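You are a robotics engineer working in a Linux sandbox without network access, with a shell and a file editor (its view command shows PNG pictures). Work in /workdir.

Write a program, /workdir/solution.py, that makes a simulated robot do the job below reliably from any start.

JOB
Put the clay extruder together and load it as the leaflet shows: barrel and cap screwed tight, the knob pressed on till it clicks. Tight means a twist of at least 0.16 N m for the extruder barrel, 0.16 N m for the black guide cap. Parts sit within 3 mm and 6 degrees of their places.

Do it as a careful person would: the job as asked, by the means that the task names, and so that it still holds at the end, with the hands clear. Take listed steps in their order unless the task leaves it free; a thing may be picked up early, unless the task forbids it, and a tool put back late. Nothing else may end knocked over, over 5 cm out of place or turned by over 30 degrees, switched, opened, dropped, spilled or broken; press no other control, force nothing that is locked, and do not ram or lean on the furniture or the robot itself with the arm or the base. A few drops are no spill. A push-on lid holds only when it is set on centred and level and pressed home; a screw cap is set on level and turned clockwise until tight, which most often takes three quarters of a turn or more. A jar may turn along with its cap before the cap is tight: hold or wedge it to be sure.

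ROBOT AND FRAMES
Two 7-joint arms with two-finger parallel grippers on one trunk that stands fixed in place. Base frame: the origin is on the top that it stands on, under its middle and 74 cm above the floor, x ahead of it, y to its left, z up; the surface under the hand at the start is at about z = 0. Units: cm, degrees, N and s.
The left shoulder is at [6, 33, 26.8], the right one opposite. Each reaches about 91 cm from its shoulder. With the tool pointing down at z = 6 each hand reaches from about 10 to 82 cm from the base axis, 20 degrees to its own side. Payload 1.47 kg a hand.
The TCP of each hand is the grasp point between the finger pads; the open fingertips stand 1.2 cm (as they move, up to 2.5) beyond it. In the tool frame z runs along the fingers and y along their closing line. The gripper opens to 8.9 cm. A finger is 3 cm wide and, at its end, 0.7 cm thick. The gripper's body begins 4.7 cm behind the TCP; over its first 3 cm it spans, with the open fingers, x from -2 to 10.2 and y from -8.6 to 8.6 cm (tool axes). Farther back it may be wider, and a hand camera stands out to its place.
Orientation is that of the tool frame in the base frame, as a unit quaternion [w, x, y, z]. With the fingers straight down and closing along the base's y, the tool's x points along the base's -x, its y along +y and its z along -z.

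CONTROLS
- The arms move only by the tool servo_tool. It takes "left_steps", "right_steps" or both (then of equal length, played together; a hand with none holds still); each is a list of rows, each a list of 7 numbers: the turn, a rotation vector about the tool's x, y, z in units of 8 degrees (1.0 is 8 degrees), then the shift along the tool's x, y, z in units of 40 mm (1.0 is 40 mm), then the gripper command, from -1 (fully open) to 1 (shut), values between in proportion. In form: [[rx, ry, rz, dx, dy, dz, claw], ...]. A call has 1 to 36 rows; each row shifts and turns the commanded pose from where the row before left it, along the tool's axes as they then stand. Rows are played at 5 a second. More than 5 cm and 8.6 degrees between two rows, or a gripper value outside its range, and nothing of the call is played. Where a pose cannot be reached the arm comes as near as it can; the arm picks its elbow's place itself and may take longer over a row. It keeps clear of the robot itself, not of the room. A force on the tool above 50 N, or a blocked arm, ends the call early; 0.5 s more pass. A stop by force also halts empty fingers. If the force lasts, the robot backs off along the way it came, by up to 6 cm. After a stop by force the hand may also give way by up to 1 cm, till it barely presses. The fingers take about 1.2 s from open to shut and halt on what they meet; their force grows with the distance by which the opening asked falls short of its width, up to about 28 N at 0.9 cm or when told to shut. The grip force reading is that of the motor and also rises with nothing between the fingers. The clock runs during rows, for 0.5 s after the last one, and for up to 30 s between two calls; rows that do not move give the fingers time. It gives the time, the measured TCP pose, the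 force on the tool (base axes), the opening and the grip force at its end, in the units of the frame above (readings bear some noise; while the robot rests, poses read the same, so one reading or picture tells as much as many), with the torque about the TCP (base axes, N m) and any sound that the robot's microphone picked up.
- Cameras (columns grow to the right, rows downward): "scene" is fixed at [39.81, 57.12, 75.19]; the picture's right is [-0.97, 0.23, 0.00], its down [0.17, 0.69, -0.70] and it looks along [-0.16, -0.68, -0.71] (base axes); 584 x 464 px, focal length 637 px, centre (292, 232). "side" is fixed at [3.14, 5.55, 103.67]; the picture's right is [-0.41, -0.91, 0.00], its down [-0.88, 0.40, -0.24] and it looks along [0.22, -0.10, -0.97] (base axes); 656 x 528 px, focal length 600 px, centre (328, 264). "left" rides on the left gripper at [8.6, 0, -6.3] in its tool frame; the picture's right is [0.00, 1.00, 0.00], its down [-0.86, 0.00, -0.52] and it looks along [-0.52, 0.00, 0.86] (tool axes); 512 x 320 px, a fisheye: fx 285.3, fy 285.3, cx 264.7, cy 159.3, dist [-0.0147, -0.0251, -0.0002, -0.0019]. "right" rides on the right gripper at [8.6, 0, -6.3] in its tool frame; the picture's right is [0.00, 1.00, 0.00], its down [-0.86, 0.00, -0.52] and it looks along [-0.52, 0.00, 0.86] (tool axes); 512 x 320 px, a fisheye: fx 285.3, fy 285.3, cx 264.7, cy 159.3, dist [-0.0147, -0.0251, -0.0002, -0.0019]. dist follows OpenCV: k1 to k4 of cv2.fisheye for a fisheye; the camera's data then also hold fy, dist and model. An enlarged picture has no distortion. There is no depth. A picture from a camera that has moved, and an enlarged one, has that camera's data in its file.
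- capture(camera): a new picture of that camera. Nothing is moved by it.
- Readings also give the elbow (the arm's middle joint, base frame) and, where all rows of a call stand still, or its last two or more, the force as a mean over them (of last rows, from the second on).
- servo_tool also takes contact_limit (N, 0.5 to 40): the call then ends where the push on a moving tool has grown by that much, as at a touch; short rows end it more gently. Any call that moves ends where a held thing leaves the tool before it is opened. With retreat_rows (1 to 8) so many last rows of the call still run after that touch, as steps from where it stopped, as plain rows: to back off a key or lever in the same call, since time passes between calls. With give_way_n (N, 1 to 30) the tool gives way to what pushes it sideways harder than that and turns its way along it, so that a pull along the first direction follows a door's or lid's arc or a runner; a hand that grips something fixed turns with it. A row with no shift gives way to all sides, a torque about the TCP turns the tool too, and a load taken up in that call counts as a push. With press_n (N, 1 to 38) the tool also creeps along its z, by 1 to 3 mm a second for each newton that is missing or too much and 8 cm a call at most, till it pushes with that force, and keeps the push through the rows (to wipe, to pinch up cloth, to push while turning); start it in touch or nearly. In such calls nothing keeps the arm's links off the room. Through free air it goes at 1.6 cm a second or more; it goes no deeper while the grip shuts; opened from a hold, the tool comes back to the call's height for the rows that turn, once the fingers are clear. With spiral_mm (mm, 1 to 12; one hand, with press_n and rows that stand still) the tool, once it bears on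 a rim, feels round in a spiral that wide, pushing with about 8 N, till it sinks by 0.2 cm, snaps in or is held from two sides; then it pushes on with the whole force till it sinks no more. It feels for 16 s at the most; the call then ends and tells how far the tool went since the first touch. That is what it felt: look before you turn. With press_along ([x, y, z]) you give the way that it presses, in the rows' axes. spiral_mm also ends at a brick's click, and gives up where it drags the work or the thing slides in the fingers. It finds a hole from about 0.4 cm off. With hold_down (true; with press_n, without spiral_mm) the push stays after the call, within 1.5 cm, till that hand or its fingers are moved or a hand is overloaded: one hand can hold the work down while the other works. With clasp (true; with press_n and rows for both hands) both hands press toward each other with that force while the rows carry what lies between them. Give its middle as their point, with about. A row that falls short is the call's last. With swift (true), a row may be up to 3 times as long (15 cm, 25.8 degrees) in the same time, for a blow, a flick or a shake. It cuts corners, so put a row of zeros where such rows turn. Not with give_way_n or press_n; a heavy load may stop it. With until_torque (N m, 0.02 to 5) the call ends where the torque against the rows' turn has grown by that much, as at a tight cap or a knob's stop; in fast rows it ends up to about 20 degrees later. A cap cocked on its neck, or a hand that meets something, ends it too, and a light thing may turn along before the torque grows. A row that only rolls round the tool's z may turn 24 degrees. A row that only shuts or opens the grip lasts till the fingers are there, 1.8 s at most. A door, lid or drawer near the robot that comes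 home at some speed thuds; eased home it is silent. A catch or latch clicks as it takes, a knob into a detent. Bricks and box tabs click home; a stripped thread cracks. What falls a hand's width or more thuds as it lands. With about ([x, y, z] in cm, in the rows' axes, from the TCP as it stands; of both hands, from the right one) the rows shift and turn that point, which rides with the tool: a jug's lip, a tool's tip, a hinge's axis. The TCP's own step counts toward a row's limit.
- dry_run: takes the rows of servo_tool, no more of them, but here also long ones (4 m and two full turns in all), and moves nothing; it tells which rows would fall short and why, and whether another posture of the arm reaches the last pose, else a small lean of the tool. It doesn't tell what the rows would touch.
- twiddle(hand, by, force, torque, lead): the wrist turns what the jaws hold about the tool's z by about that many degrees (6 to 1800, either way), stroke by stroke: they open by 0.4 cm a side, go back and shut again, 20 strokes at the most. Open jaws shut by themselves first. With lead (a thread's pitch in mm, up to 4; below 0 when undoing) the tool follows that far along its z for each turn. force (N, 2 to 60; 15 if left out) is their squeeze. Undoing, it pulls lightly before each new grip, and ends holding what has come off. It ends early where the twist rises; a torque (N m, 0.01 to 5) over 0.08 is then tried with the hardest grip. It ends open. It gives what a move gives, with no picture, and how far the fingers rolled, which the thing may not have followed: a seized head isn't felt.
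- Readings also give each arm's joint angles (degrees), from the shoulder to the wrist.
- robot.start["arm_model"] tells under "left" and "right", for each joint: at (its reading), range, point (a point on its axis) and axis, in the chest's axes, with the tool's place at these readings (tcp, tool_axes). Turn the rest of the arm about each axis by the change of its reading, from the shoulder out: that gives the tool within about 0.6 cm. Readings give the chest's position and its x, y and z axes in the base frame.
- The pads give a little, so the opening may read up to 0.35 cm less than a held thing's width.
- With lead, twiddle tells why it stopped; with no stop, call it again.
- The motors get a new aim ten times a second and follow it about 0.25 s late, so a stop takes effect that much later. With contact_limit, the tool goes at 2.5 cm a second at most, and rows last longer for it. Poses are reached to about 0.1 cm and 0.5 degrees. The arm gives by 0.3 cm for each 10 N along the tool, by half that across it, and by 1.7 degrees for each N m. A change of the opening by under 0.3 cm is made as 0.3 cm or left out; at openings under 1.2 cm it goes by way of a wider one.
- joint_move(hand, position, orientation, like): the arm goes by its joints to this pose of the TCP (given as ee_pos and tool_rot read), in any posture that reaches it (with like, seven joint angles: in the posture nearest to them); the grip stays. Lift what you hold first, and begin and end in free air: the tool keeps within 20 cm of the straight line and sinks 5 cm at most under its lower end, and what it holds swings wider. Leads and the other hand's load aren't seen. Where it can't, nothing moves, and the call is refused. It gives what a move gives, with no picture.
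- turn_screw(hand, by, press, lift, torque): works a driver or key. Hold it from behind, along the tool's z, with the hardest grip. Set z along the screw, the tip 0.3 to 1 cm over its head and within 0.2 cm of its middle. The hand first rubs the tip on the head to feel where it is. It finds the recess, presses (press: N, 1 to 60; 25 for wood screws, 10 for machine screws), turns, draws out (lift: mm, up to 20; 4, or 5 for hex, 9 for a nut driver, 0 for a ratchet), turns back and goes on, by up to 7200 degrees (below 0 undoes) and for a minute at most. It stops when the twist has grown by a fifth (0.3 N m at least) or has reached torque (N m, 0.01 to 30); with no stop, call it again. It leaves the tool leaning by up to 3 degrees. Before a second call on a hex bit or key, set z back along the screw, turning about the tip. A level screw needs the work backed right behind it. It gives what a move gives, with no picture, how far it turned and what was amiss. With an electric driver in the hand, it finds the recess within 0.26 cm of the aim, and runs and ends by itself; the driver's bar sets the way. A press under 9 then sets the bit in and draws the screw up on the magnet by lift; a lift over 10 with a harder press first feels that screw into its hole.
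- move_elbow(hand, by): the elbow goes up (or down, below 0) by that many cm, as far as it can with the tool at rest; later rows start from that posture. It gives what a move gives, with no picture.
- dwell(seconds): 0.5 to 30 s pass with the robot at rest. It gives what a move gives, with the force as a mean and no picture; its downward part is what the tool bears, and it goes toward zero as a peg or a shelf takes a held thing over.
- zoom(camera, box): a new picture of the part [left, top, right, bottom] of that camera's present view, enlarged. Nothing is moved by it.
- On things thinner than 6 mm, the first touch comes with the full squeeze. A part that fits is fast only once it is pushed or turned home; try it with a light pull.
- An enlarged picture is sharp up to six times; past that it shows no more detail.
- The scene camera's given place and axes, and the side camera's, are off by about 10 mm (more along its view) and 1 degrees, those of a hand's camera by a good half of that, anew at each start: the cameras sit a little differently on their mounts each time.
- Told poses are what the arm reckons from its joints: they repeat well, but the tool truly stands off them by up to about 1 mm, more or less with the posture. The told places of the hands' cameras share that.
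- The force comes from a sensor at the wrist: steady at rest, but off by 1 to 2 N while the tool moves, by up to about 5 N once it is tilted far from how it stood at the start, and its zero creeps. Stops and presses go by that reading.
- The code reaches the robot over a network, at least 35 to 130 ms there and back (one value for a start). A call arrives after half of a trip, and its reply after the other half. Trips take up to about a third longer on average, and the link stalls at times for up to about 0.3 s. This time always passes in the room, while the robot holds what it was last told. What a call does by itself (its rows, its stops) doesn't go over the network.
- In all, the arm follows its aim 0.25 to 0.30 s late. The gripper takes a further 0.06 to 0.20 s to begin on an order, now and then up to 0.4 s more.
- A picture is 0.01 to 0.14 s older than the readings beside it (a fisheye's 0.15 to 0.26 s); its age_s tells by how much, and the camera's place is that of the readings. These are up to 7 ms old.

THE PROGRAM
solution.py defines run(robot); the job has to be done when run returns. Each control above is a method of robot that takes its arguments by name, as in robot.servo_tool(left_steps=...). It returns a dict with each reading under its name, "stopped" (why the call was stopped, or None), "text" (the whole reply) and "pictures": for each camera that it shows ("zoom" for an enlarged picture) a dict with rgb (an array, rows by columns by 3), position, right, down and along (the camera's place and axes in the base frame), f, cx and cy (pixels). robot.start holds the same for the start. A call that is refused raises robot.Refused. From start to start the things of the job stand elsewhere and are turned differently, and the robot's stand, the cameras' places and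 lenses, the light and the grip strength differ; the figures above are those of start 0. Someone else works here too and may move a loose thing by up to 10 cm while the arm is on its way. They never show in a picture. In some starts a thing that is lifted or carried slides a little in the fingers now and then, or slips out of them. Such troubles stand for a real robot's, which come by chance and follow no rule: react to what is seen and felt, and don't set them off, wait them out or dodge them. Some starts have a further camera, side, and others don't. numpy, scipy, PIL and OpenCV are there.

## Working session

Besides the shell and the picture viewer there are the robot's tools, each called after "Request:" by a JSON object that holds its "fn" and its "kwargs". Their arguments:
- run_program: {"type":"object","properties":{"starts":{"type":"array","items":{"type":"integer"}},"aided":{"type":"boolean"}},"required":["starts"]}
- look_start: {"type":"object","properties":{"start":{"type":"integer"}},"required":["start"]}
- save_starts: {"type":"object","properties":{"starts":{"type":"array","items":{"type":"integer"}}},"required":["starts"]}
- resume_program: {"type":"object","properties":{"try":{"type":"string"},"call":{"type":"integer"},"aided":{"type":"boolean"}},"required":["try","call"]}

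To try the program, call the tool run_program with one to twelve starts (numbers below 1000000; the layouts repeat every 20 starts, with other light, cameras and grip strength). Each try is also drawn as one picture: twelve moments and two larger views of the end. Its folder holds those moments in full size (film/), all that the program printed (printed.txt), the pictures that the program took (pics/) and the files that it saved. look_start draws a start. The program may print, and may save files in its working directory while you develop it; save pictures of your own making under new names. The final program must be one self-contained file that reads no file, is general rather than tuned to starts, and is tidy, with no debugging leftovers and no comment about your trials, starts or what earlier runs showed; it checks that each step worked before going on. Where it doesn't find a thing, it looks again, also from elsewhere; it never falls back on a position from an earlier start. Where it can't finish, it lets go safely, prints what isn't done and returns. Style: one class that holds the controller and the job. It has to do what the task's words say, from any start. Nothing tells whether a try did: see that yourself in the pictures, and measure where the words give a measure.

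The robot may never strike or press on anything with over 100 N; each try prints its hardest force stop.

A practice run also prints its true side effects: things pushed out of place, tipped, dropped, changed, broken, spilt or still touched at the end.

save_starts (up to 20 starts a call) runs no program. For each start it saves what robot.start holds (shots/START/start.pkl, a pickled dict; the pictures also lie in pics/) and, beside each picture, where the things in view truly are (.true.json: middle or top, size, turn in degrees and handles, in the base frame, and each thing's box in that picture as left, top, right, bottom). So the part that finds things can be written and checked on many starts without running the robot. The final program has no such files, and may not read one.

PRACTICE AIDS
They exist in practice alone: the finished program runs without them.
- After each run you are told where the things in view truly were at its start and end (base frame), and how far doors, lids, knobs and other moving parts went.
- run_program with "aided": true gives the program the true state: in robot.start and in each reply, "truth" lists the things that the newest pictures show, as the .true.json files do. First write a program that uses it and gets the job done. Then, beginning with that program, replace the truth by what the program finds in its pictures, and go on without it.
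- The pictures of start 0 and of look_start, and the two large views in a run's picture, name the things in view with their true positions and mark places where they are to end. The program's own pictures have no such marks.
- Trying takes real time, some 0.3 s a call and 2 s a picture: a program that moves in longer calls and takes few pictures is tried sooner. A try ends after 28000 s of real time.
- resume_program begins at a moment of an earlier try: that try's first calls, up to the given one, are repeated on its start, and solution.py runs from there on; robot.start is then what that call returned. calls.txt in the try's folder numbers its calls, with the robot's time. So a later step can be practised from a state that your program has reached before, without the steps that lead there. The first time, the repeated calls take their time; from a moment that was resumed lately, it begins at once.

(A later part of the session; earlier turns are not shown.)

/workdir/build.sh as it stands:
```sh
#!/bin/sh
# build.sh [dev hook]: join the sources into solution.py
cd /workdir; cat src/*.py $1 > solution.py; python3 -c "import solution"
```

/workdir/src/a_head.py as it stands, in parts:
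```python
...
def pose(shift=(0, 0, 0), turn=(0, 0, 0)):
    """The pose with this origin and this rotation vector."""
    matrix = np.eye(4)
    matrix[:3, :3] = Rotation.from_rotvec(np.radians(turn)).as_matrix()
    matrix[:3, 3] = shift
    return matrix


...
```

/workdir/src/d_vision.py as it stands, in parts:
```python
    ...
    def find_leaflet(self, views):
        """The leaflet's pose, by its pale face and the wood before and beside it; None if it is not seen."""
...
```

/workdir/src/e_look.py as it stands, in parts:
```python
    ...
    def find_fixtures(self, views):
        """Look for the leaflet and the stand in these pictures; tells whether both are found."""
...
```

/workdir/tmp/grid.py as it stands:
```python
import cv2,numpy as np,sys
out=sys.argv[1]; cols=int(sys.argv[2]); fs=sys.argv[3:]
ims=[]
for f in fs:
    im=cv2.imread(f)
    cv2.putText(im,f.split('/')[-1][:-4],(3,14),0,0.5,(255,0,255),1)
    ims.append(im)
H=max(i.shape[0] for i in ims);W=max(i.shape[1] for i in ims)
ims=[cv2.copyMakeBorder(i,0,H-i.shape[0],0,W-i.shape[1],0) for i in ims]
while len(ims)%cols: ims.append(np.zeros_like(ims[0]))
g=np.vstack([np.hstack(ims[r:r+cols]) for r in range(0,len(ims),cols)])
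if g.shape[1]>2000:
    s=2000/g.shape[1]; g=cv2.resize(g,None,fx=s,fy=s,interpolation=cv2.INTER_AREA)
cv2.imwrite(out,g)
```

```bash
cd /workdir && cat src/d_vision.py
```

```text
    # ---- pictures ----

    def view(self, hand, picture):
        """A hand camera's picture, with its lens and what the robot then hid."""
        camera = pose(picture["position"])
        camera[:3, :3] = Rotation.from_matrix(np.c_[picture["right"], picture["down"], picture["along"]]).as_matrix()
        bodies = [TRUNK_SPHERES, MAST_SPHERES] + [self.body(side) for side in HANDS]
        bodies += [[(*arm.foot, 6.4) for arm in self.arms.values()]]
        return SimpleNamespace(hand=hand, camera=camera, opening=self.opening(hand), bodies=np.vstack(bodies),
                               image=cv2.GaussianBlur(picture["rgb"].astype(np.float32), (0, 0), 0.8),
                               focal=np.array([picture["f"], picture.get("fy", picture["f"])]),
                               centre=np.array([picture["cx"], picture["cy"]]) - 0.5,
                               dist=picture["dist"] if picture.get("model") == "fisheye" else None)

    def capture(self, hand):
        return self.view(hand, self.call("capture", camera=hand)["pictures"][hand])

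    def zoom(self, hand, points):
        """An enlarged picture round these points."""
        lens = self.lenses[hand]
        local = apply(np.linalg.inv(self.tool(hand) @ CAMERA @ self.mounts[hand]), points)
        pixels = self.project(lens, local)
        size = np.array(lens.image.shape[1::-1])
        half = np.clip(0.55 * np.ptp(pixels, axis=0).max() + 10, 43, size.min() / 2)
        middle = np.clip((pixels.min(axis=0) + pixels.max(axis=0)) / 2, half, size - half)
        box = np.r_[middle - half, middle + half].round().astype(int).tolist()
        return self.view(hand, self.call("zoom", camera=hand, box=box)["pictures"]["zoom"])

    def eye(self, view):
        """Where the camera truly stood."""
        return view.camera @ self.mounts[view.hand]

    @staticmethod
    def project(view, points):
        """Pixels of points that are given in the camera's frame."""
        if view.dist is None:
            return points[..., :2] / np.maximum(points[..., 2:], 0.1) * view.focal + view.centre
        span = np.maximum(np.hypot(points[..., :1], points[..., 1:2]), 1e-9)
        angle = np.minimum(np.arctan2(span, points[..., 2:]), 1.4)
        bent = angle * np.polyval([*view.dist[::-1], 1], angle ** 2)
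        return points[..., :2] * bent / span * view.focal + view.centre

    def sight_lines(self, view):
        """For each pixel of a wide picture, its direction in the base frame."""
        if view.hand not in self.rays:
            rows, columns = np.indices(view.image.shape[:2])
            flat = (np.dstack([columns, rows]) - view.centre) / view.focal
            bent = np.maximum(np.linalg.norm(flat, axis=2, keepdims=True), 1e-9)
            angles = np.linspace(0, 1.4, 300)
            angle = np.interp(bent, angles * np.polyval([*view.dist[::-1], 1], angles ** 2), angles)
            self.rays[view.hand] = np.dstack([flat / bent * np.sin(angle), np.cos(angle)])
        return (self.rays[view.hand] @ self.eye(view)[:3, :3].T).astype(np.float32)

    @staticmethod
    def hidden(points, eye, faces, skin=0.02):
        """Which points are hidden from the eye by a convex solid, less a skin."""
        height = points @ faces[:, :3].T + faces[:, 3] + skin
        rise = (eye - points) @ faces[:, :3].T
        crossing = -height / np.where(np.abs(rise) < 1e-9, 1e-9, rise)
        return (np.where(rise < 0, crossing, 0).max(axis=-1).clip(0)
                < np.where(rise >= 0, crossing, 1).min(axis=-1).clip(None, 1))

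    # ---- fitting outlines ----

    def screens(self, view, others=()):
        """The fingers and these (name, pose), as convex solids in the camera's frame."""
        tip, pad = fingertip(view.opening), view.opening / 2
        finger = np.array([(x, y, z) for x in (-1.8, 1.8) for y, z in
                           ((pad - 0.15, tip + 0.2), (pad + 1.1, tip + 0.2), (pad - 0.15, tip - 7), (pad + 3.5, tip - 7))])
        tool = np.linalg.inv(CAMERA @ self.mounts[view.hand])
        solids = [ConvexHull(apply(tool, finger * [1, side, 1])).equations for side in (1, -1)]
        for name, at in others:
            solids += [(faces - [0, 0, 0, 0.15]) @ np.linalg.inv(at) @ self.eye(view) for faces in PARTS[name].faces]
        return solids

    def outline(self, view, part, local, screens):
        """Visible points along a part's outlines (in its own frame), their pixels and their normals."""
        eye = np.linalg.inv(local)[:3, 3]
        found = []
        for index, piece in enumerate(part.pieces + part.marks):
            pixels = self.project(view, apply(local, piece))
            ring = cv2.convexHull(pixels.astype(np.float32), returnPoints=False)[:, 0]
            ring = np.r_[ring, ring[0]]
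            sides = np.diff(pixels[ring], axis=0)
            lengths = np.linalg.norm(sides, axis=1) + 1e-9
            ends = np.r_[0, np.cumsum(lengths)]
            spots = np.arange(1, ends[-1], np.clip(ends[-1] / 40, 2, 6))
            side = np.searchsorted(ends, spots) - 1
            share = ((spots - ends[side]) / lengths[side])[:, None]
            points = piece[ring[side]] * (1 - share) + piece[ring[side + 1]] * share
            seen = np.ones(len(points), bool)
            for faces in part.faces[:index] + part.faces[index + 1:] + [faces @ local for faces in screens]:
                seen &= ~self.hidden(points, eye, faces)
            found.append(np.c_[points, sides[side, ::-1] * [1, -1] / lengths[side, None]][seen])
        points, normals = np.hsplit(np.vstack(found), [3])
        pixels = self.project(view, apply(local, points))
        inside = ((pixels > 4) & (pixels < np.array(view.image.shape[1::-1]) - 5)).all(axis=1)
        return points[inside], pixels[inside], normals[inside]

    @staticmethod
    def edges(view, pixels, normals, reach):
        """How far along each normal the picture's nearest strong edge lies, and its weight."""
        steps = np.arange(-reach - 1.5, reach + 1.6, 0.5)
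        lines = pixels[:, None] + steps[:, None] * normals[:, None]
        beside = normals[:, None, ::-1] * [1.5, -1.5]
        colours = sum(cv2.remap(view.image, (lines + side * beside).astype(np.float32), None, cv2.INTER_LINEAR,
                                borderMode=cv2.BORDER_REPLICATE) for side in (-1, 0, 1)) / 3
        slope = np.linalg.norm((colours[:, 2:] - colours[:, :-2]) @ TINTS * (1.6, 1.6, 0.7), axis=2)
        steps = steps[1:-1]
        peak = (slope * np.exp(-0.5 * (steps / reach) ** 2))[:, 1:-1].argmax(axis=1) + 1
        before, top, after = (slope[np.arange(len(peak)), peak + shift] for shift in (-1, 0, 1))
        real = (top >= before) & (top >= after) & (top > 2.5)
        offsets = steps[peak] + 0.25 * real * (before - after) / np.minimum(before - 2 * top + after, -1e-6)
        return offsets, np.minimum(top / 8, 1) * real

    def fit(self, part, views, screens, place, values, spreads, reach):
        """Adjust values till the part's outlines lie on the pictures' edges.

        place(values, index) is the part's pose in that view's camera frame; spreads say how far
        from zero each value is likely to be, and reach (cm) how far off the outline may start.
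        Gives the values and the share of the outline that lies on an edge.
        """
        values, spreads = np.array(values, float), np.array(spreads, float)
        free = np.flatnonzero(spreads)
        stiffness = np.diag(spreads[free] ** -2.0)
        for shrink in (1, 0.8, 0.6, 0.4, 0.25, 0.15, 0.1):
            rows = []
            for index, view in enumerate(views):
                local = place(values, index)
                points, pixels, normals = self.outline(view, part, local, screens[index])
                if len(points) < 8:
                    continue
                scale = view.focal[0] / np.linalg.norm(apply(local, points), axis=1).mean()
                window = np.clip(reach * shrink * scale, 2.0, 40.0)
                offsets, weights = self.edges(view, pixels, normals, window)
                nudged = np.array([place(values + 1e-3 * step, index) for step in np.eye(len(values))[free]])
                slopes = ((self.project(view, apply(nudged, points)) - pixels) * normals).sum(axis=2).T / 1e-3
                rows.append(np.c_[offsets, weights, np.full((len(points), 2), (window, max(0.03 * scale, 1.0))), slopes])
            if not rows:
                return values, 0.0
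            rows = np.vstack(rows)
            offsets, weights, windows, slack = rows[:, :4].T
            slopes, misses = rows[:, 4:], np.zeros(len(rows))
            for _ in range(8):
                trust = 0.1 * weights / (1 + (misses / np.maximum(windows / 4, 0.7)) ** 2) ** 2
                step = np.linalg.solve(slopes.T @ (slopes * trust[:, None]) + stiffness,
                                       slopes.T @ (trust * offsets) - stiffness @ values[free])
                misses = offsets - slopes @ step
            values[free] += step
        return values, float(np.mean((np.abs(misses) < slack) & (weights > 0)))

    def refine(self, name, view, at, spreads, reach, others=(), axes=None):
        """A thing's pose as one picture shows it, and how well it fits.

        spreads: how far it may shift along and turn about the given axes (the base's if none).
        """
        centre = moved(np.eye(4) if axes is None else pose(turn=turn_of(axes)),
                       apply(at, UP[None] * PARTS[name].height / 2)[0])
        own, camera = np.linalg.inv(centre) @ at, np.linalg.inv(self.eye(view)) @ centre
        values, quality = self.fit(PARTS[name], [view], [self.screens(view, others)],
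                                   lambda values, _: camera @ pose(values[:3], values[3:]) @ own,
                                   np.zeros(6), spreads, reach)
        return centre @ pose(values[:3], values[3:]) @ own, quality

    # ---- finding things by colour and shape ----

    def label(self, view):
        """Name the colour of each pixel of a wide picture; UNSEEN where the table is hidden."""
        lines = view.lines = self.sight_lines(view)
        eye = self.eye(view)[:3, 3]
        ground = eye - lines * eye[2] / np.minimum(lines[..., 2:], -1e-3)
        free = (ground[..., 0] > -6) & (np.hypot(ground[..., 0], ground[..., 1]) < 90) & (view.image.max(axis=2) > 4)
        spans = view.bodies[:, :3] - eye
        distances = np.linalg.norm(spans, axis=1)
        sines = (view.bodies[:, 3] + 0.15 + 0.008 * distances) / distances
        for span, distance, sine in zip(spans, distances, sines):
            if sine < 0.9:
                free &= lines @ (span / distance).astype(np.float32) < np.sqrt(1 - sine ** 2)
        if self.leaflet is not None:
            faces = ConvexHull(apply(self.leaflet, LEAFLET)).equations
            free[free] = ~self.hidden(ground[free], eye, faces, -0.6)
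        view.colours = np.full(free.shape, UNSEEN)
        if free.sum() > 1000:
            tints = np.log(view.image + 8) @ TINTS
            warmth = tints[..., 0] - tints[..., 1]
            wood = (free & (np.abs(warmth - np.percentile(warmth[free], 80)) < 0.2)).astype(np.float32)[..., None]
            sums = cv2.resize(np.dstack([tints * wood, wood]), None, fx=0.125, fy=0.125, interpolation=cv2.INTER_AREA)
            sums = cv2.GaussianBlur(sums, (0, 0), 3) + 0.02 * sums.mean(axis=(0, 1))
            tints -= cv2.resize(sums[..., :3] / sums[..., 3:], free.shape[::-1])
            distances = (((tints[free, None] - COLOURS[:, 1:]) * np.float32([1, 1, 0.3])) ** 2).sum(axis=2)
            view.colours[free] = COLOURS[distances.argmin(axis=1), 0]
        return view.colours

    def silhouette(self, view, name, at):
        """The window of a picture round a thing, and for each of its pieces each pixel's distance (cm) outside it."""
        local = np.linalg.inv(self.eye(view)) @ at
        hulls = [cv2.convexHull(self.project(view, apply(local, piece)).astype(np.float32))[:, 0]
                 for piece in PARTS[name].pieces]
        scale = view.focal[0] / np.linalg.norm(local[:3, 3])
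        size = view.image.shape[1::-1]
        low = np.clip(np.vstack(hulls).min(axis=0) - 1.2 * scale, 0, np.subtract(size, 1)).astype(int)
        high = np.clip(np.vstack(hulls).max(axis=0) + 1.2 * scale + 2, low + 1, size).astype(int)
        distances = []
        for hull in hulls:
            inside = np.zeros((high - low)[::-1], np.uint8)
            cv2.fillConvexPoly(inside, (16 * (hull - low)).astype(np.int32), 1, shift=4)
            inward, outward = (cv2.distanceTransform(mask, cv2.DIST_L2, 3).clip(0, 999) for mask in (inside, 1 - inside))
            distances.append((outward - inward + inside) / scale)
        in_frame = np.mean(((np.vstack(hulls) > 0) & (np.vstack(hulls) < size)).all(axis=1))
        return np.s_[low[1]:high[1], low[0]:high[0]], np.array(distances), in_frame

    def overlap(self, name, view, at):
        """How well a thing's colour fills its silhouette and no more, how much of it shows, and a better pose."""
        part = PARTS[name]
        window, distances, in_frame = self.silhouette(view, name, at)
        colours, distance = view.colours[window], distances[:part.coloured].min(axis=0)
        seen = (colours != UNSEEN) & (distances[part.coloured:].min(axis=0, initial=1) > 0)
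        alike = seen & (colours == part.colour) & (distance < 1.2)
        inside = seen & (distance < -0.05)
        if name == "barrel":
            inside &= colours != BLACK  # its bore
        shown = in_frame * np.mean(colours[distance < 0.4] != UNSEEN) if inside.any() else 0.0
        if not (alike.any() and inside.any()):
            return 0.0, shown, at
        depth = apply(at, part.pieces[0]).mean(axis=0)[2] - self.eye(view)[2, 3]
        here, there = (view.lines[window][mask].mean(axis=0) for mask in (inside, alike))
        better = moved(at, (there / there[2] - here / here[2]) * depth)
        return (inside & alike).sum() / (inside | alike & (distance > 0.15)).sum(), shown, better

    def judge(self, name, views, at, thorough=False):
        """How well the pictures bear out a thing at about this pose (None if none shows it), and its pose."""
        verdicts = []
        for view in views:
            score, shown, there = self.overlap(name, view, self.overlap(name, view, at)[2])
            if shown > 0.5:
                if thorough and score > 0.3:
                    there, quality = self.refine(name, view, there, (1, 1, 0, 0, 0, 10), 0.7)
                    score = 0.7 * self.overlap(name, view, there)[0] + 0.3 * quality
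                verdicts.append((score, shown ** 6 * 2500 / np.sum((self.eye(view) - at)[:3, 3] ** 2), there))
        if not verdicts:
            return None, at
        scores, weights, poses = zip(*verdicts)
        return np.dot(scores, weights) / (np.sum(weights) + 0.02), poses[np.argmax(np.power(scores, 4) * weights)]

    @staticmethod
    def ways_to_lie(name, point, anyhow):
        """Every pose in which a thing may lie with its middle over a point, and how unusual each is."""
        part = PARTS[name]
        middle = UP * np.vstack(part.pieces[:part.coloured])[:, 2].max() / 2
        for index, (tilt, height) in enumerate(part.rests if anyhow else part.rests[:1]):
            for yaw in (0,) if part.round and tilt % 180 == 0 else range(0, 180 if name == "dish" else 360, 12):
                at = pose((*point[:2], height), (0, 0, yaw)) @ pose(turn=(0, tilt, 0))
                yield moved(at, -(at[:3, :3] @ middle) * [1, 1, 0]), 0.06 * (index > 0)

    def spot(self, name, views, anyhow=False):
        """The best match for a thing on the table in some wide pictures, as (score, pose)."""
        part = PARTS[name]
        size = np.prod(np.ptp(np.vstack(part.pieces[:part.coloured]), axis=0)[:2])
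        guesses = []
        for view in views:
            eye = self.eye(view)[:3, 3]
            mask = cv2.morphologyEx((view.colours == part.colour).astype(np.uint8), cv2.MORPH_OPEN, np.ones((3, 3)))
            _, _, boxes, centres = cv2.connectedComponentsWithStats(mask)
            for box, (column, row) in zip(boxes[1:], centres[1:].astype(int)):
                distance = (1.2 - eye[2]) / view.lines[row, column, 2]
                if not 0.25 < box[4] * (distance / view.focal[0]) ** 2 / size < 3:
                    continue
                tried = []
                for at, oddness in self.ways_to_lie(name, eye + distance * view.lines[row, column], anyhow):
                    match, shown, at = self.overlap(name, view, self.overlap(name, view, at)[2])
                    tried.append(((match - oddness) * min(shown + 0.1, 1), oddness, at))
                guesses += sorted(tried, key=lambda guess: -guess[0])[:3]
        hits = [(0.0, None)]
        for match, oddness, at in sorted(guesses, key=lambda guess: -guess[0])[:8]:
            if match > 0.4:
                score, at = self.judge(name, views, at, thorough=True)
                hits.append(((score or 0.0) - oddness, at))
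        return max(hits, key=lambda hit: hit[0])

    def find_leaflet(self, views):
        """The leaflet's pose, by its pale face and the wood before and beside it; None if it is not seen."""
        def face(sideways, upward):
            return np.array([(0.47 * v, u, 0.88 * v) for u in sideways for v in upward])

        front, sides = np.linspace(-19, 19, 9), (-1, 1)
        pale = np.vstack([face(front, (0.8, 2.5)), face(20.2 * np.array(sides), (2, 4, 6, 8, 11, 14))])
        wood = np.vstack([face(front, (0,)) - (0.8, 0, 0), face(front, (0,)) - (2.5, 0, 0),
                          face(21.8 * np.array(sides), (0, 2, 4)), face(23.5 * np.array(sides), (0, 2, 4))])
        probes, signs = np.vstack([pale, wood]), np.r_[np.ones(len(pale)), -np.ones(len(wood))]
        maps = [np.pad((colours == PALE) * 1.0 - (colours == WOOD), 1) for colours in map(self.label, views)]
        best = np.array([46.0, 0.0, 0.0])
        for spans, counts in (((18, 36, 54), (19, 25, 19)), ((2, 4, 6), (9, 13, 9))):
            grid = np.stack(np.meshgrid(*map(np.linspace, best - spans, best + spans, counts)), axis=-1).reshape(-1, 3)
            turned = (probes[:, 0] + 1j * probes[:, 1]) * np.exp(1j * np.radians(grid[:, 2:]))
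            points = np.dstack([turned.real + grid[:, :1], turned.imag + grid[:, 1:2], turned.real * 0 + probes[:, 2]])
            votes = 0
            for view, signed in zip(views, maps):
                pixels = self.project(view, apply(np.linalg.inv(self.eye(view)), points)) + 1.5
                columns, rows = np.moveaxis(np.clip(pixels, 0, np.array(signed.shape[::-1]) - 1).astype(int), -1, 0)
                votes = votes + signed[rows, columns] * signs
            scores = np.clip(votes, -1.5, 1.5).mean(axis=1) / 1.5
            best = grid[scores > scores.max() - 0.005 * (counts[0] < 10) - 1e-9].mean(axis=0)
        self.note = scores.max()
        return pose((*best[:2], 0), (0, 0, best[2])) if scores.max() > 0.6 else None

    def update(self, views, anyhow=True):
        """Bring what is known of the loose things into line with these wide pictures."""
        def strike(name, at):
            for view in views:
                window, distances, _ = self.silhouette(view, name, at)
                view.colours[window][distances.min(axis=0) < 0.4] = UNSEEN

        for view in views:
            self.label(view)
        for name, at in [("stand", self.stand), *self.fitted.items()]:
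            strike(name, at)
        for name, at in list(self.things.items()):
            match = self.judge(name, views, at)[0]
            if match is not None and match < 0.55:
                del self.things[name]
        for name, at in self.things.items():
            strike(name, at)
        held = [load.name for load in self.loads.values() if load is not None]
        hits = {name: self.spot(name, views, anyhow)
                for name in LOOSE if name not in [*self.things, *self.fitted, *held]}
        while hits:
            name = max(hits, key=lambda name: hits[name][0])
            score, at = hits.pop(name)
            self.scores[name] = score
            if score > 0.55:
                self.things[name] = at
                strike(name, at)
                hits.update({other: self.spot(other, views, anyhow)
                             for other in hits if PARTS[other].colour == PARTS[name].colour})
```

```bash
cd /workdir && cat src/e_look.py src/f_handle.py src/g_job.py dev/hook.py
```

```text
    # ---- looking round ----

    def reach(self, hand, plans):
        """Take the arm to the first of these plans that it has a route to; gives that plan's index."""
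        for _, index, posture in plans[:6]:
            if self.travel(hand, posture):
                return index
        raise Trouble(f"the {hand} arm finds no way there")

    def look(self, hand, point, distance, yaw=0, tilts=(25, 10)):
        """A wide picture of a point from about that distance, with the hand turned as near to yaw as may be."""
        paths, costs = [], []
        for turn, (rank, tilt) in product(range(-180, 180, 20), enumerate(tilts)):
            tool = downward((0, 0, 0), yaw + turn, tilt)
            camera = tool @ CAMERA
            paths.append([moved(tool, point - camera[:3, 3] - distance * camera[:3, 2])])
            costs.append(rank + abs(turn) / 15)
        self.reach(hand, self.rank(hand, paths, costs, self.hand_spheres(self.opening(hand), self.loads[hand])))
        self.rest()
        return self.capture(hand)

    def look_round(self, stations, done):
        """Wide pictures from these (hand, x, y, yaw) in turn, till done(pictures) is true."""
        views = []
        for hand, x, y, yaw in stations:
            try:
                views.append(self.look(hand, np.array([x, y, 0.0]), 50, yaw))
            except Trouble:
                continue
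            if done(views):
                break
        return views

    def find_fixtures(self, views):
        """Look for the leaflet and the stand in these pictures; tells whether both are found."""
        if len(views) > 1:
            self.leaflet = self.find_leaflet(views)
            for view in views:
                self.label(view)
            score, stand = self.spot("stand", views)
            self.stand = stand if score > 0.6 else None
        return self.leaflet is not None and self.stand is not None

    def calibrate(self, hand):
        """Learn from the bare stand how a hand's camera sits, and where this arm reckons the stand to be."""
        stand, middle = PARTS["stand"], apply(self.stand, np.array([[-1.0, 0, 3]]))[0]
        wides, closes, errors = [], [], []
        for distance, yaw, tilts in ((48, 0, (25, 10)), (26, 70, (0, 15)), (26, -70, (0, 15)), (26, -160, (0, 15)),
                                     (21, 0, (0, 15))):
            wides.append(self.look(hand, middle, distance, yaw, tilts))
            self.label(wides[-1])
            at = self.judge("stand", wides[-1:], self.stand, thorough=True)[1]
            close = self.zoom(hand, apply(at, stand.corners))
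            at, quality = self.refine("stand", close, at, (1, 1, 1, 1, 1, 2), 0.6)
            if quality > 0.4:
                closes.append(close)
                error = np.linalg.inv(self.stand) @ close.camera @ np.linalg.inv(self.eye(close)) @ at
                errors += [*error[:3, 3], *turn_of(error)]
        if len(closes) < 3:
            raise Trouble(f"the {hand} camera does not make out the stand")

        def place(values, index):
            """values: the camera's shift and turn on its mount, the stand's, and each posture's own error."""
            mount, at, own = (pose(*values[6 * k:6 * k + 6].reshape(2, 3)) for k in (0, 1, 2 + index))
            return np.linalg.inv(closes[index].camera @ mount) @ self.stand @ own @ at

        spreads = np.r_[[0.6] * 6, 2, 2, 0.05, 0, 0, 3, [0.03] * len(errors)]
        values = np.r_[np.zeros(12), errors]
        for reach in (0.3, 0.15):
            values, quality = self.fit(stand, closes, [self.screens(close) for close in closes], place, values,
                                       spreads, reach)
            self.mounts[hand] = pose(values[:3], values[3:6])
        self.stand = self.stands[hand] = self.stand @ pose(values[6:9], values[9:12])
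        self.trace("calibrated", hand, quality, values)
        return wides

    def survey(self):
        """Find the leaflet, the stand and the loose things, and calibrate both hands' cameras."""
        for hand in HANDS:
            self.move(hand, moved(self.tool(hand), UP * max(34 - self.tool(hand)[2, 3], 0)))
        self.park("right")
        views = self.look_round(STATIONS["left"] + STATIONS["right"], self.find_fixtures)
        if not self.find_fixtures(views):
            raise Trouble("the leaflet or the stand is nowhere to be seen")
        self.update(views, anyhow=False)
        views += self.calibrate("left") + self.calibrate("right")
        views += self.look_round(STATIONS["right"][:1], len)
        leaflet = self.find_leaflet(views)
        self.leaflet = self.leaflet if leaflet is None else leaflet
        self.things = {}
        self.update(views, anyhow=False)

    def search(self, name):
        """Look all over the table for a thing that is not where it was."""
        def found(views):
            self.update(views[-1:])
            return name in self.things

        first = self.busy or "left"
        self.look_round(STATIONS[first] + STATIONS[OTHER[first]], found)
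        if name not in self.things:
            raise Trouble(f"the {name} is nowhere to be seen")

    def trace(self, *words):
        pass

    # ---- taking and setting down ----

    @staticmethod
    def grips(name, at, tilts):
        """Ways to grip a thing at a pose, as (tool pose, the thing's pose, cost)."""
        part, standing = PARTS[name], at[2, 2] > 0.9
        tip = fingertip(part.width)
        spot = np.array([[0, 0, part.pinch + 0.5 if standing else part.waist]])
        if name == "dish":  # by the end that stays clear of the stand's ring
            spot[0, 0] = -3.6
            choices = [(at @ pose(turn=(0, 0, end)), heading(at[:, 0]) + turn) for end in (0, 180) for turn in (0, 180)]
        elif abs(at[2, 2]) > 0.9:
            choices = [(at, yaw) for yaw in range(0, 360, 15)]
        else:
            choices = [(at, heading(at[:, 2]) + turn) for turn in (0, 180)]
        found = []
        for (there, yaw), tilt in product(choices, tilts):
            sine, cosine = np.sin(np.radians(tilt)), np.cos(np.radians(tilt))
            tool = downward(apply(there, spot)[0], yaw, tilt)
            tool = tool @ pose((1.2 * sine, 0, 0.5 - tip) if standing else (0, 0, 1.2 - tip))
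            tool = moved(tool, UP * max(0.25 + tip * cosine + 1.55 * abs(sine) - tool[2, 3], 0))
            found.append((tool, there, abs((yaw + 180) % 360 - 180) / 120 + abs(tilt) / 30))
        return found

    def plan_grips(self, name, at, tilts, hands=HANDS):
        """Grips that an arm can make, best first."""
        grips = self.grips(name, at, tilts)
        paths = [[moved(tool, UP * height) for height in (HOVER, 5, 2.5, 0)] for tool, _, _ in grips]
        spheres = self.hand_spheres(PARTS[name].width + LEEWAY)
        plans = []
        for hand in hands:
            for cost, index, posture in self.rank(hand, paths, [grip[2] for grip in grips], spheres, [name]):
                tool, there, _ = grips[index]
                load = SimpleNamespace(name=name, pose=np.linalg.inv(tool) @ there)
                plans.append(SimpleNamespace(cost=cost + 1.5 * (hand != self.busy), hand=hand, tool=tool, load=load,
                                             posture=posture))
        return sorted(plans, key=lambda plan: plan.cost)

    def plan_rests(self, hand, load):
        """Ways to stand a held thing on a free spot, from which it can be taken from above: (plans, poses)."""
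        name = load.name
        grid = np.array([(x, y, 0.0) for x in range(16, 50, 3) for y in range(-36, 37, 3)])
        free = self.gaps(hand, grid[:, None] + UP, np.zeros(1), [name], floor=-50)
        here = self.things.get(name, self.tool(hand))[:3, 3]
        spots = grid[np.argsort(np.maximum(12 - free, 0) + 0.08 * np.linalg.norm(grid - here, axis=1))[:24:3]]
        rests = [pose(spot, (0, 0, yaw)) for spot in spots for yaw in range(0, 360, 30)]
        paths = [[moved(rest, UP * height) @ np.linalg.inv(load.pose) for height in (HOVER, 5, 2.5, 0.1)]
                 for rest in rests]
        spheres = self.hand_spheres(PARTS[name].width + LEEWAY, load)
        return self.rank(hand, paths, np.arange(len(rests)) // 12 * 0.2, spheres, [name], least=0.6, tries=60), rests

    def choose_grip(self, name):
        """A grip from straight above if the thing stands and there is room; else one to stand it elsewhere."""
        at = self.things[name]
        plans = self.plan_grips(name, at, (0,)) if at[2, 2] > 0.9 else []
        if plans:
            return plans
        plans = self.plan_grips(name, at, (15, -15, 30, -30, 45) if at[2, 2] > 0.9 else (45, 35, 25, 55, -25, -35))
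        plans = [plan for plan in plans[:12] if self.plan_rests(plan.hand, plan.load)[0]]
        if not plans:
            raise Trouble(f"no grip reaches the {name}")
        return plans

    def approach(self, name):
        """Bring a hand over a thing, till the thing is seen to lie as the grip supposes; gives the grip."""
        for _ in range(5):
            if name not in self.things:
                self.search(name)
            plans = self.choose_grip(name)
            plan = next((plan for plan in plans[:6] if self.travel(plan.hand, plan.posture)), None)
            if plan is None:
                raise Trouble(f"no arm finds a way to the {name}")
            self.set_opening(plan.hand, PARTS[name].width + LEEWAY)
            before = dict(self.things)
            del self.things[name]
            self.update([self.capture(plan.hand)])
            self.trace("hover", name, plan)
            if name in self.things and all(self.near(other, at, before.get(other)) for other, at in self.things.items()):
                return plan
        raise Trouble(f"the {name} does not stay where it is seen")

    @staticmethod
    def near(name, at, other):
        """Whether two poses of a thing fill nearly the same space."""
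        if other is None:
            return False
        spheres = PARTS[name].spheres[:, :3]
        return np.linalg.norm(apply(at, spheres)[:, None] - apply(other, spheres), axis=2).min(axis=1).max() < 1.5

    def regrip(self, plan):
        """The grip like the one planned, for the thing's pose as now known."""
        name = plan.load.name
        at = self.things[name]
        tilt = np.degrees(np.arcsin(plan.tool[2, 0]))
        grips = self.grips(name, at, (tilt,))
        return min(grips, key=lambda grip: np.abs(grip[0] - plan.tool).sum())[:2]

    def inspect(self, hand, name, at, spreads=(0.5, 0.5, 0.02, 0, 0, 5), reach=0.5):
        """A thing's pose from an enlarged picture, and how well it fits."""
        view = self.zoom(hand, apply(at, PARTS[name].corners))
        others = [(other, there) for other, there in {**self.things, **self.fitted}.items() if other != name]
        starts = [at @ pose(turn=(0, 0, yaw)) for yaw in range(0, 90, 15)] if name == "die" else [at]
        fits = [self.refine(name, view, start, spreads, reach, others) for start in starts]
        self.trace("inspect", name, view, *max(fits, key=lambda fit: fit[1]))
        return max(fits, key=lambda fit: fit[1])

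    def take(self, name):
        """Pick a thing up; gives the hand that holds it."""
        part = PARTS[name]
        plan = self.approach(name)
        hand, (tool, at) = plan.hand, self.regrip(plan)
        top = apply(at, part.corners)[:, 2].max()
        lowest = apply(tool, np.array([(side * 1.55, 0, fingertip(part.width)) for side in (-1, 1)]))[:, 2].min()
        self.move(hand, moved(tool, UP * (top + 1 - lowest)), contact_limit=10)
        self.things[name], quality = self.inspect(hand, name, at)
        if quality < 0.45 or not self.near(name, self.things[name], at):
            raise Trouble(f"the {name} is not under the hand")
        tool, at = self.regrip(plan)
        self.move(hand, moved(tool, UP * (top + 0.5 - lowest)))
        self.move(hand, tool, stride=0.4, within=0.08, contact_limit=5)
        self.set_opening(hand, 0)
        del self.things[name]
        if abs(self.opening(hand) + 0.15 - part.width) > 0.35:
            raise Trouble(f"the fingers missed the {name}")
        self.loads[hand] = SimpleNamespace(name=name, pose=np.linalg.inv(self.tool(hand)) @ at)
        self.loads[hand].pose[1, 3] = 0.0
        self.move(hand, moved(tool, UP * HOVER), stride=1.5)
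        self.feel(hand)
        return hand

    def feel(self, hand, view=None):
        """Measure how the hand now holds its load."""
        load = self.loads[hand]
        part = PARTS[load.name]
        if abs(self.opening(hand) + 0.15 - part.width) > 0.5:
            raise Trouble(f"the {load.name} has slipped out")
        view = view or self.zoom(hand, apply(self.tool(hand) @ load.pose, part.corners))
        tool = view.camera @ np.linalg.inv(CAMERA)
        spin = 3 if load.name == "die" else 0.3
        for reach in (0.5, 0.15):
            at, quality = self.refine(load.name, view, tool @ load.pose, (0.3, 0.05, 0.3, 0.3, 5, spin), reach, axes=tool)
            self.trace("feel", hand, view, load.pose, np.linalg.inv(tool) @ at, quality)
            load.pose = np.linalg.inv(tool) @ at
        if quality < 0.4:
            raise Trouble(f"the {load.name} is not seen in the fingers")

    def sink(self, hand, goal, stride, limit):
        """Take the tool slowly toward a pose till it pushes with limit; gives how far it is left above it."""
        stopped = self.play(hand, self.rows(hand, goal, stride) + self.still(hand, 2), contact_limit=limit)
        self.trace("sink", hand, goal, stopped)
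        return self.tool(hand)[2, 3] - goal[2, 3]

    def let_go(self, hand, rise):
        """Open the fingers and lift the hand off its load."""
        load, self.loads[hand] = self.loads[hand], None
        self.set_opening(hand, PARTS[load.name].width + LEEWAY)
        self.move(hand, moved(self.tool(hand), UP * rise), stride=1.5)

    def set_down(self, hand):
        """Stand the held thing on a free spot of the table."""
        load = self.loads[hand]
        plans, rests = self.plan_rests(hand, load)
        rest = rests[self.reach(hand, plans)]
        self.rest()
        self.feel(hand)
        goal = rest @ np.linalg.inv(load.pose)
        self.move(hand, moved(goal, UP * 0.6), stride=1.5, contact_limit=10)
        if self.sink(hand, moved(goal, UP * -0.3), 0.06, 3) > 0.7:
            raise Trouble(f"something is under the {load.name}")
        self.things[load.name] = rest
        self.let_go(hand, HOVER)

    def fetch(self, name):
        """Get a thing into a hand that holds it from above; gives the hand."""
        for _ in range(4):
            hand = self.take(name)
            if self.loads[hand].pose[2, 2] < -np.cos(np.radians(8)):
                return hand
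            self.set_down(hand)
        raise Trouble(f"the {name} cannot be taken from above")

    # ---- the job ----

    def present(self, hand, base, seats, ways):
        """Carry the load over its place and line it up with the base part that takes it.

        seats are the load's possible poses in the stand's frame, ways the offsets by which it
        may get there. Gives the tool's poses along the way chosen.
        """
        load, stand = self.loads[hand], self.stands[hand]
        choices = [[moved(seat, offset) for offset in way] for seat, way in product(seats, ways)]
        paths = stand @ np.array(choices) @ np.linalg.inv(load.pose)
        costs = [abs(heading(-path[0, :, 0])) / 60 + index % len(ways) * 0.5 for index, path in enumerate(paths)]
        plans = self.rank(hand, paths, costs, self.hand_spheres(self.opening(hand), load), ["stand"])
        way = np.array(choices[self.reach(hand, plans)])
        self.rest()
        under = stand if base == "stand" else stand @ np.linalg.inv(self.stand) @ self.fitted[base]
        corners = apply(under, PARTS[base].corners)
        held = apply(self.tool(hand) @ load.pose, PARTS[load.name].corners)
        view = self.zoom(hand, np.vstack([held, corners[corners[:, 2] > corners[:, 2].max() - 2.2]]))
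        self.feel(hand, view)
        others = [(name, at) for name, at in self.fitted.items() if name != base and name not in ENCLOSED]
        seen, quality = self.refine(base, view, under, (0.08, 0.08, 0.02, 0, 0, 0), 0.25,
                                    others + [(load.name, self.tool(hand) @ load.pose)])
        self.trace("base", base, view, under, seen, quality)
        if quality > 0.5:
            stand = moved(stand, (seen - under)[:3, 3])
        return stand @ way @ np.linalg.inv(load.pose)

    def present_round(self, hand, base, mouth, step=15):
        """Line the load up just over the mouth's height; gives the tool's pose with the load's foot at that height."""
        seats = [pose((0, 0, mouth), (0, 0, yaw)) for yaw in range(0, 360, step)]
        way = self.present(hand, base, seats, [[UP * 5, UP * 2.5, UP * 0]])
        self.move(hand, moved(way[-1], UP * 0.4), stride=1.0, within=0.03)
        return way[-1]

    def check(self, hand, name, seat):
        """See that a part sits at its place, and note it as fitted."""
        stand = self.stands[hand]
        at, quality = self.inspect(hand, name, stand @ seat, (0.2, 0.2, 0.2, 2, 2, 5), 0.3)
        self.fitted[name] = self.stand @ np.linalg.inv(stand) @ at
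        self.trace("check", name, np.linalg.inv(stand) @ at, quality)

    def fit_dish(self, hand):
        seat = pose((-1.95, 0, 0.8))
        ways = [[(x, y, 8.5), (x, y, 4), (x, y, height), (x, 0, height), (x, 0, 0.15), (0, 0, 0.15)]
                for x, y, height in ((-7.4, 0, 1.0), (-1.2, 6.6, 1.5), (-1.2, -6.6, 1.5))]
        way = self.present(hand, "stand", [seat], ways)
        for tool in way[2:]:
            self.move(hand, tool, stride=0.5, within=0.1, contact_limit=6)
        self.sink(hand, moved(way[-1], UP * -0.4), 0.05, 3)
        self.let_go(hand, 10)
        self.check(hand, "dish", seat)

    def fit_die(self, hand):
        mouth = self.present_round(hand, "stand", 6.9, 90)
        self.sink(hand, moved(mouth, UP * -0.75), 0.06, 3)
        self.let_go(hand, 6)
        self.check(hand, "die", pose((0, 0, 6.35)))

    def fit_barrel(self, hand):
        mouth = self.present_round(hand, "stand", 7.75)
        self.sink(hand, moved(mouth, UP * -2), 0.08, 4)

    def assemble(self):
        self.survey()
        self.trace("surveyed")
        self.fit_dish(self.fetch("dish"))
        self.fit_die(self.fetch("die"))
        self.fit_barrel(self.fetch("barrel"))


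def run(robot):
    Extruder(robot).assemble()


# ---------------- practice hook ----------------
import pickle, time, traceback, sys
np.set_printoptions(precision=2, suppress=True, linewidth=200)
NAMES={'catch dish':'dish','red die':'die','brown clay plug':'brown plug','white clay plug':'white plug','plunger':'plunger','extruder barrel':'barrel','black guide cap':'cap','orange palm knob':'knob','green die':'green die','yellow die':'yellow die','clay extruder leaflet':'leaflet'}
def _v(T): return f"{T[:3,3]} {turn_of(T).round(1)}"
def _mid(n,T): return apply(T,UP[None]*PARTS[n].height/2)[0]
class Dev(Extruder):
    LOUD=False
    def __init__(self,robot):
        self.lines=[]; self.truth={}; self.n=0; self.log=[]; self.t0=time.time()
        super().__init__(robot)
    def say(self,*a):
        line=f"[{self.n} {self.state['time']:.0f}s] "+' '.join(str(x) for x in a); self.lines.append(line)
        if self.LOUD: print(line)
    def call(self,control,**a):
        self.n+=1
        r=super().call(control,**a)
        for t in r.get('truth') or []:
            if t['name'] in NAMES: self.truth[NAMES[t['name']]]=t
        extra={k:v for k,v in r.items() if not k.startswith(('left_','right_','chest')) and k not in('text','time','pictures','truth') and v is not None}
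        if extra: self.say('   ',control,extra)
        return r
    def view(self,hand,picture):
        v=super().view(hand,picture); v.n=self.n; v.rgb=picture['rgb']; return v
    def tr(self,n,at):
        t=self.truth.get(n)
        return '' if t is None else f"err {_mid(n,at)-t['centre']} true z {t['centre'][2]} tilt {t['tilt']} yaw {t['yaw']} vs {heading(at[:,0]):.0f}"
    def keep(self,tag,view,**k):
        self.log.append(dict(tag=tag,view={a:b for a,b in vars(view).items() if a not in('image','lines','colours')},mounts=dict(self.mounts),truth=dict(self.truth),things=dict(self.things),fitted=dict(self.fitted),stand=self.stand,leaflet=self.leaflet,**k))
    def update(self,views,anyhow=True):
        for v in views: self.keep('update',v,many=len(views))
        self.scores={}; super().update(views,anyhow)
    def trace(self,tag,*w):
        if tag=='calibrated': self.say(tag,w[0],f'q {w[1]:.2f} mount',w[2][:6],'stand',_v(self.stand),'own',np.abs(w[2][12:].reshape(-1,6)).max(0).round(3))
        elif tag=='surveyed':
            self.say(tag,'leaflet',_v(self.leaflet),' '.join(f"{n[:3]} {self.scores.get(n,0):.2f}"+('/MISS' if n not in self.things else f"/{np.linalg.norm(_mid(n,self.things[n])-self.truth[n]['centre']):.1f}" if n in self.truth else '') for n in LOOSE))
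        elif tag=='hover':
            n,p=w; self.say(tag,n,p.hand,f'cost {p.cost:.1f} yaw {heading(p.tool[:,1])-90:.0f} tilt {np.degrees(np.arcsin(p.tool[2,0])):.0f} score {self.scores.get(n,0):.2f}',self.tr(n,self.things[n]) if n in self.things else 'MISS')
        elif tag=='inspect': n,v,at,q=w; self.keep(tag,v,name=n,at=at); self.say(tag,n,f'q {q:.2f}',self.tr(n,at))
        elif tag=='feel':
            h,v,a,b,q=w; n=self.loads[h].name; self.keep(tag,v,name=n,at=v.camera@np.linalg.inv(CAMERA)@b,prior=a)
            self.say(tag,n,f'q {q:.2f} open {self.opening(h)} d',_mid(n,b)-_mid(n,a),turn_of(b@np.linalg.inv(a)).round(1),'mid',_mid(n,b),self.tr(n,self.tool(h)@b))
        elif tag=='base': n,v,a,b,q=w; self.keep(tag,v,name=n,at=b,prior=a); self.say(tag,n,f'q {q:.2f} d',(b-a)[:3,3])
        elif tag=='sink':
            h,g,s=w; L=self.loads[h]
            self.say(tag,'left',(self.tool(h)-g)[:3,3],'foot',(np.linalg.inv(self.stands[h])@self.tool(h)@L.pose)[:3,3] if L else '','F',self.state[h+'_ft_force'],self.state[h+'_wrist_torque'])
        elif tag=='check': self.say(tag,w[0],_v(w[1]),f'q {w[2]:.2f}')
        else: self.say(tag,*w)
    def snapshot(self,name):
        self.say('SNAPSHOT',name)
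        pickle.dump({k:v for k,v in vars(self).items() if k not in('robot','log','lines','rays','state')},open(f'snap_{name}.pkl','wb'))
    def finish(self):
        self.say(f'real {time.time()-self.t0:.0f}s')
        pickle.dump(self.log,open('log.pkl','wb')); open('trace.txt','w').write('\n'.join(self.lines)+'\n')
def run(robot):
    e=Dev(robot)
    try: e.assemble(); e.snapshot('end')
    except Exception: e.say(traceback.format_exc()[-1500:]); print(e.lines[-1][-400:])
    finally: e.finish()
```

```bash
cd /workdir && cat dev/off.py dev/truth.py tmp/t2.py; ls runs/011_start24/pics
```

```text
import sys,pickle,glob,time,numpy as np,cv2
sys.path.insert(0,'/workdir'); sys.path.insert(0,'/workdir/dev')
from types import SimpleNamespace
import truth
np.set_printoptions(precision=2,suppress=True,linewidth=200)
S={}
exec(compile(''.join(open(f).read() for f in sorted(glob.glob('/workdir/src/*.py'))),'joined','exec'),S)
globals().update({k:v for k,v in S.items() if not k.startswith('__')})
def fresh(s):
    st=pickle.load(open(f'/workdir/shots/{s%20}/start.pkl','rb'))
    return Extruder(SimpleNamespace(start=st))
def true_pose(n,t):
    if n=='leaflet': return pose((*t['centre'][:2],0),(0,0,t['yaw']+90))@pose((-9.65,0,0))
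    if n=='stand': return pose(t['centre'],(0,0,t['yaw']))
    return pose(t['centre'],(0,0,t['yaw']+(90 if n=='dish' else 0)))@pose(turn=(0,t['tilt'],0))@pose((0,0,-PARTS[n].height/2))
def true_poses(s): return {n:true_pose(n,t) for n,t in truth.layout(s).items()}
PAL=dict(wood=(60,110,160),pale=(230,230,230),black=(40,40,40),brown=(20,50,110),red=(0,0,255),orange=(0,140,255),green=(0,200,0),yellow=(0,255,255),blue=(255,80,0))
def paint(c):
    im=np.zeros(c.shape+(3,),np.uint8)+np.uint8([120,0,120])
    for k,v in PAL.items(): im[c==S[k.upper()]]=v
    return im
import json,glob,numpy as np
NAMES={'catch dish':'dish','red die':'die','brown clay plug':'brown plug','white clay plug':'white plug','plunger':'plunger','extruder barrel':'barrel','black guide cap':'cap','orange palm knob':'knob','green die':'green die','yellow die':'yellow die','clay extruder leaflet':'leaflet'}
def layout(s):
    out={}
    for f in glob.glob(f'/workdir/shots/{s%20}/**/*.true.json',recursive=True):
        j=json.load(open(f)); j=j if isinstance(j,list) else j.get('things',j)
        for t in j:
            if t['name'] in NAMES: out[NAMES[t['name']]]=t
    if s%20==7: out['yellow die']=dict(centre=[8.8,1.8,.7],yaw=-45,tilt=0,size=[3.6,3.6,1.4])
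    g=out['green die']; a=np.radians(g['yaw']+90)
    out['stand']=dict(centre=[g['centre'][0]+6*np.cos(a)+15*np.sin(a),g['centre'][1]+6*np.sin(a)-15*np.cos(a),0],yaw=g['yaw']+90,tilt=0,size=[0,0,0])
    return out
import sys; sys.path.insert(0,'dev')
from off import *
def err(n,a,b):
    if a is None: return 'MISS'
    h=PARTS[n].height/2 if n in PARTS else 0
    d=np.linalg.norm(apply(a,UP[None]*h)-apply(b,UP[None]*h)); ang=np.degrees(np.arccos(np.clip(a[:3,2]@b[:3,2],-1,1)))
    if n in('dish','stand','leaflet'):
        ang=abs(turn_of(np.linalg.inv(a)@b)[2]); ang=min(ang,180-ang) if n=='dish' else ang
    return f'{d:.1f}'+(f'/{ang:.0f}' if ang>3 else '')
for d in sorted(glob.glob('runs/009_*')+glob.glob('runs/010_*')):
    s=int(d[-2:]); e=fresh(s); T=true_poses(s); V=[]; e.scores={}
    for l in pickle.load(open(d+'/log.pkl','rb')):
        e.state=l['st']; V.append(e.view(l['hand'],l['pic']))
    t=time.time(); e.leaflet=e.find_leaflet(V); t1=time.time()
    sc,e.stand=e.spot('stand',V); t2=time.time()
    e.update(V,False)
    print(s,f'{t1-t:.1f} {t2-t1:.1f} {time.time()-t2:.1f} L',err('leaflet',e.leaflet,T['leaflet']),f'{e.note:.2f} S',err('stand',e.stand,T['stand']),f'{sc:.2f} |',' '.join(f"{n[:3]} {err(n,e.things.get(n),T[n])} {e.scores[n]:.2f}" for n in LOOSE))
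000_left.json
000_left.png
000_right.json
000_right.png
000_scene.json
000_scene.png
000_side.json
000_side.png
008_left.json
008_left.png
012_left.json
012_left.png
```

```bash
cd /workdir && python3 tmp/grid.py tmp/g.png 2 runs/011_start24/pics/008_left.png runs/011_start24/pics/012_left.png runs/011_start24/pics/000_scene.png runs/011_start24/pics/000_side.png; cat runs/011_start24/printed.txt | tail -5; ls runs/011_start24/film
```

```text
    ~~~~~~~~~~~^^
  File "solution.py", line 973, in survey
    raise Trouble("the leaflet or the stand is nowhere to be seen")
<run_path>.Trouble: the leaflet or the stand is nowhere to be seen

00_0s.png
01_0s.png
02_6s.png
03_6s.png
04_6s.png
05_6s.png
06_11s.png
07_11s.png
08_11s.png
09_11s.png
10_12s.png
11_12s.png
```

View /workdir/tmp/g.png

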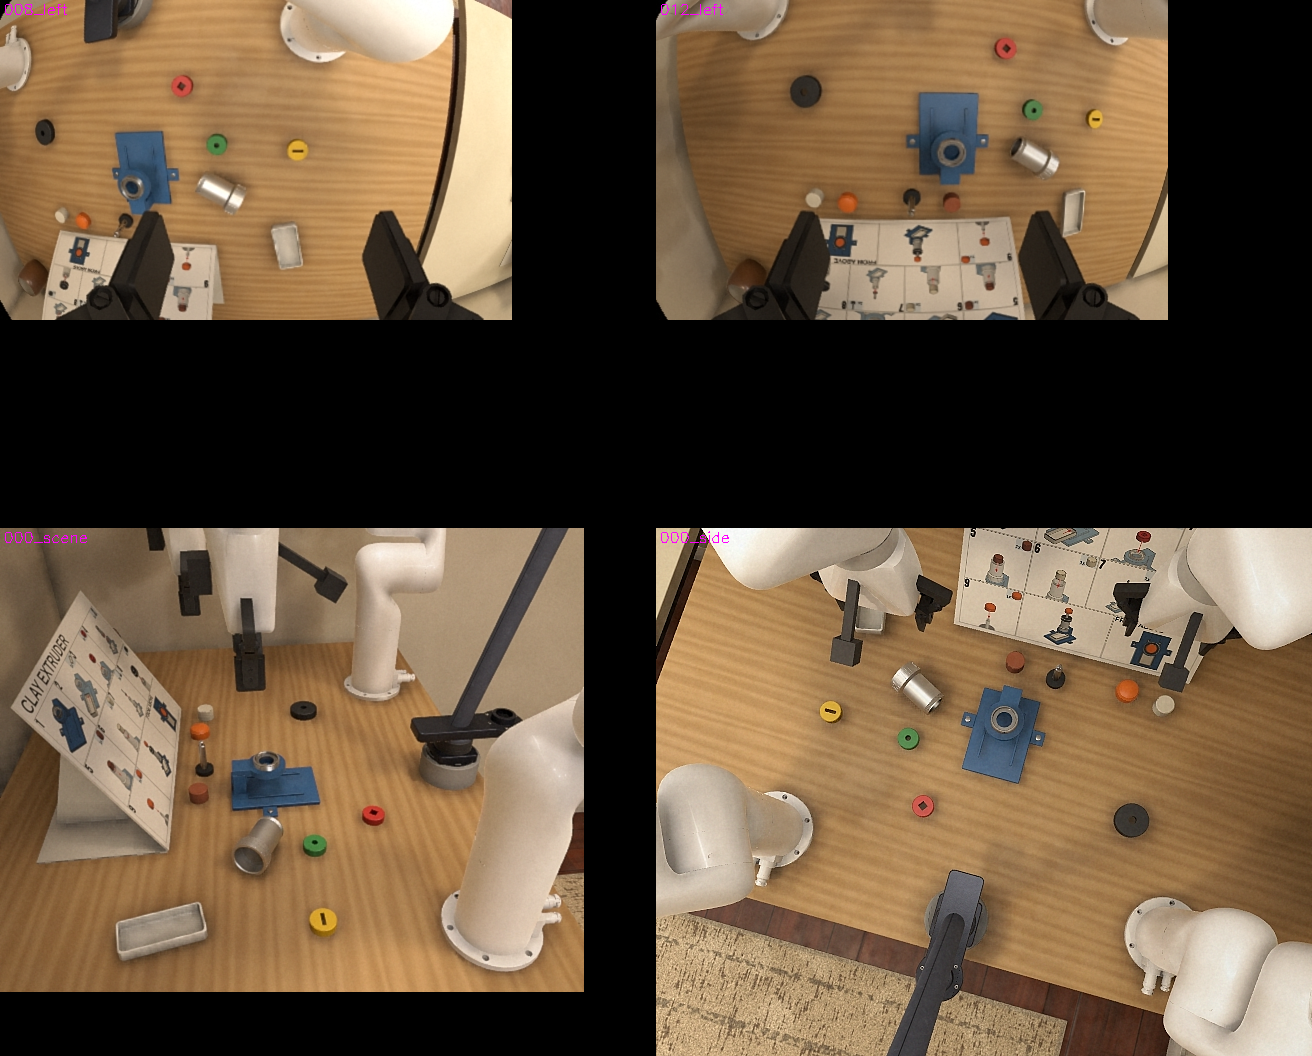

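```bash
cd /workdir && python3 - <<'E'
import re
p='src/d_vision.py'; s=open(p).read()
s=s.replace('''        """The leaflet's pose, by its pale face and the wood before and beside it; None if it is not seen."""
''','''        """Place the leaflet by its pale face and the wood before and beside it, if these pictures show it."""
''')
s=s.replace('''        maps = [np.pad(''','''        known, self.leaflet = self.leaflet, None
        maps = [np.pad(''')
s=s.replace('''        self.note = scores.max()
        return pose((*best[:2], 0), (0, 0, best[2])) if scores.max() > 0.6 else None
''','''        self.leaflet = pose((*best[:2], 0), (0, 0, best[2])) if scores.max() > 0.6 else known
''')
open(p,'w').write(s)
p='src/e_look.py'; s=open(p).read()
s=s.replace("            self.leaflet = self.find_leaflet(views)\n","            self.find_leaflet(views)\n")
s=s.replace("        if not self.find_fixtures(views):\n","        if self.leaflet is None or self.stand is None:\n")
s=s.replace('''        leaflet = self.find_leaflet(views)
        self.leaflet = self.leaflet if leaflet is None else leaflet
''','''        self.find_leaflet(views)
''')
open(p,'w').write(s)
E
./build.sh dev/hook.py
```

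```text
(no output)
```

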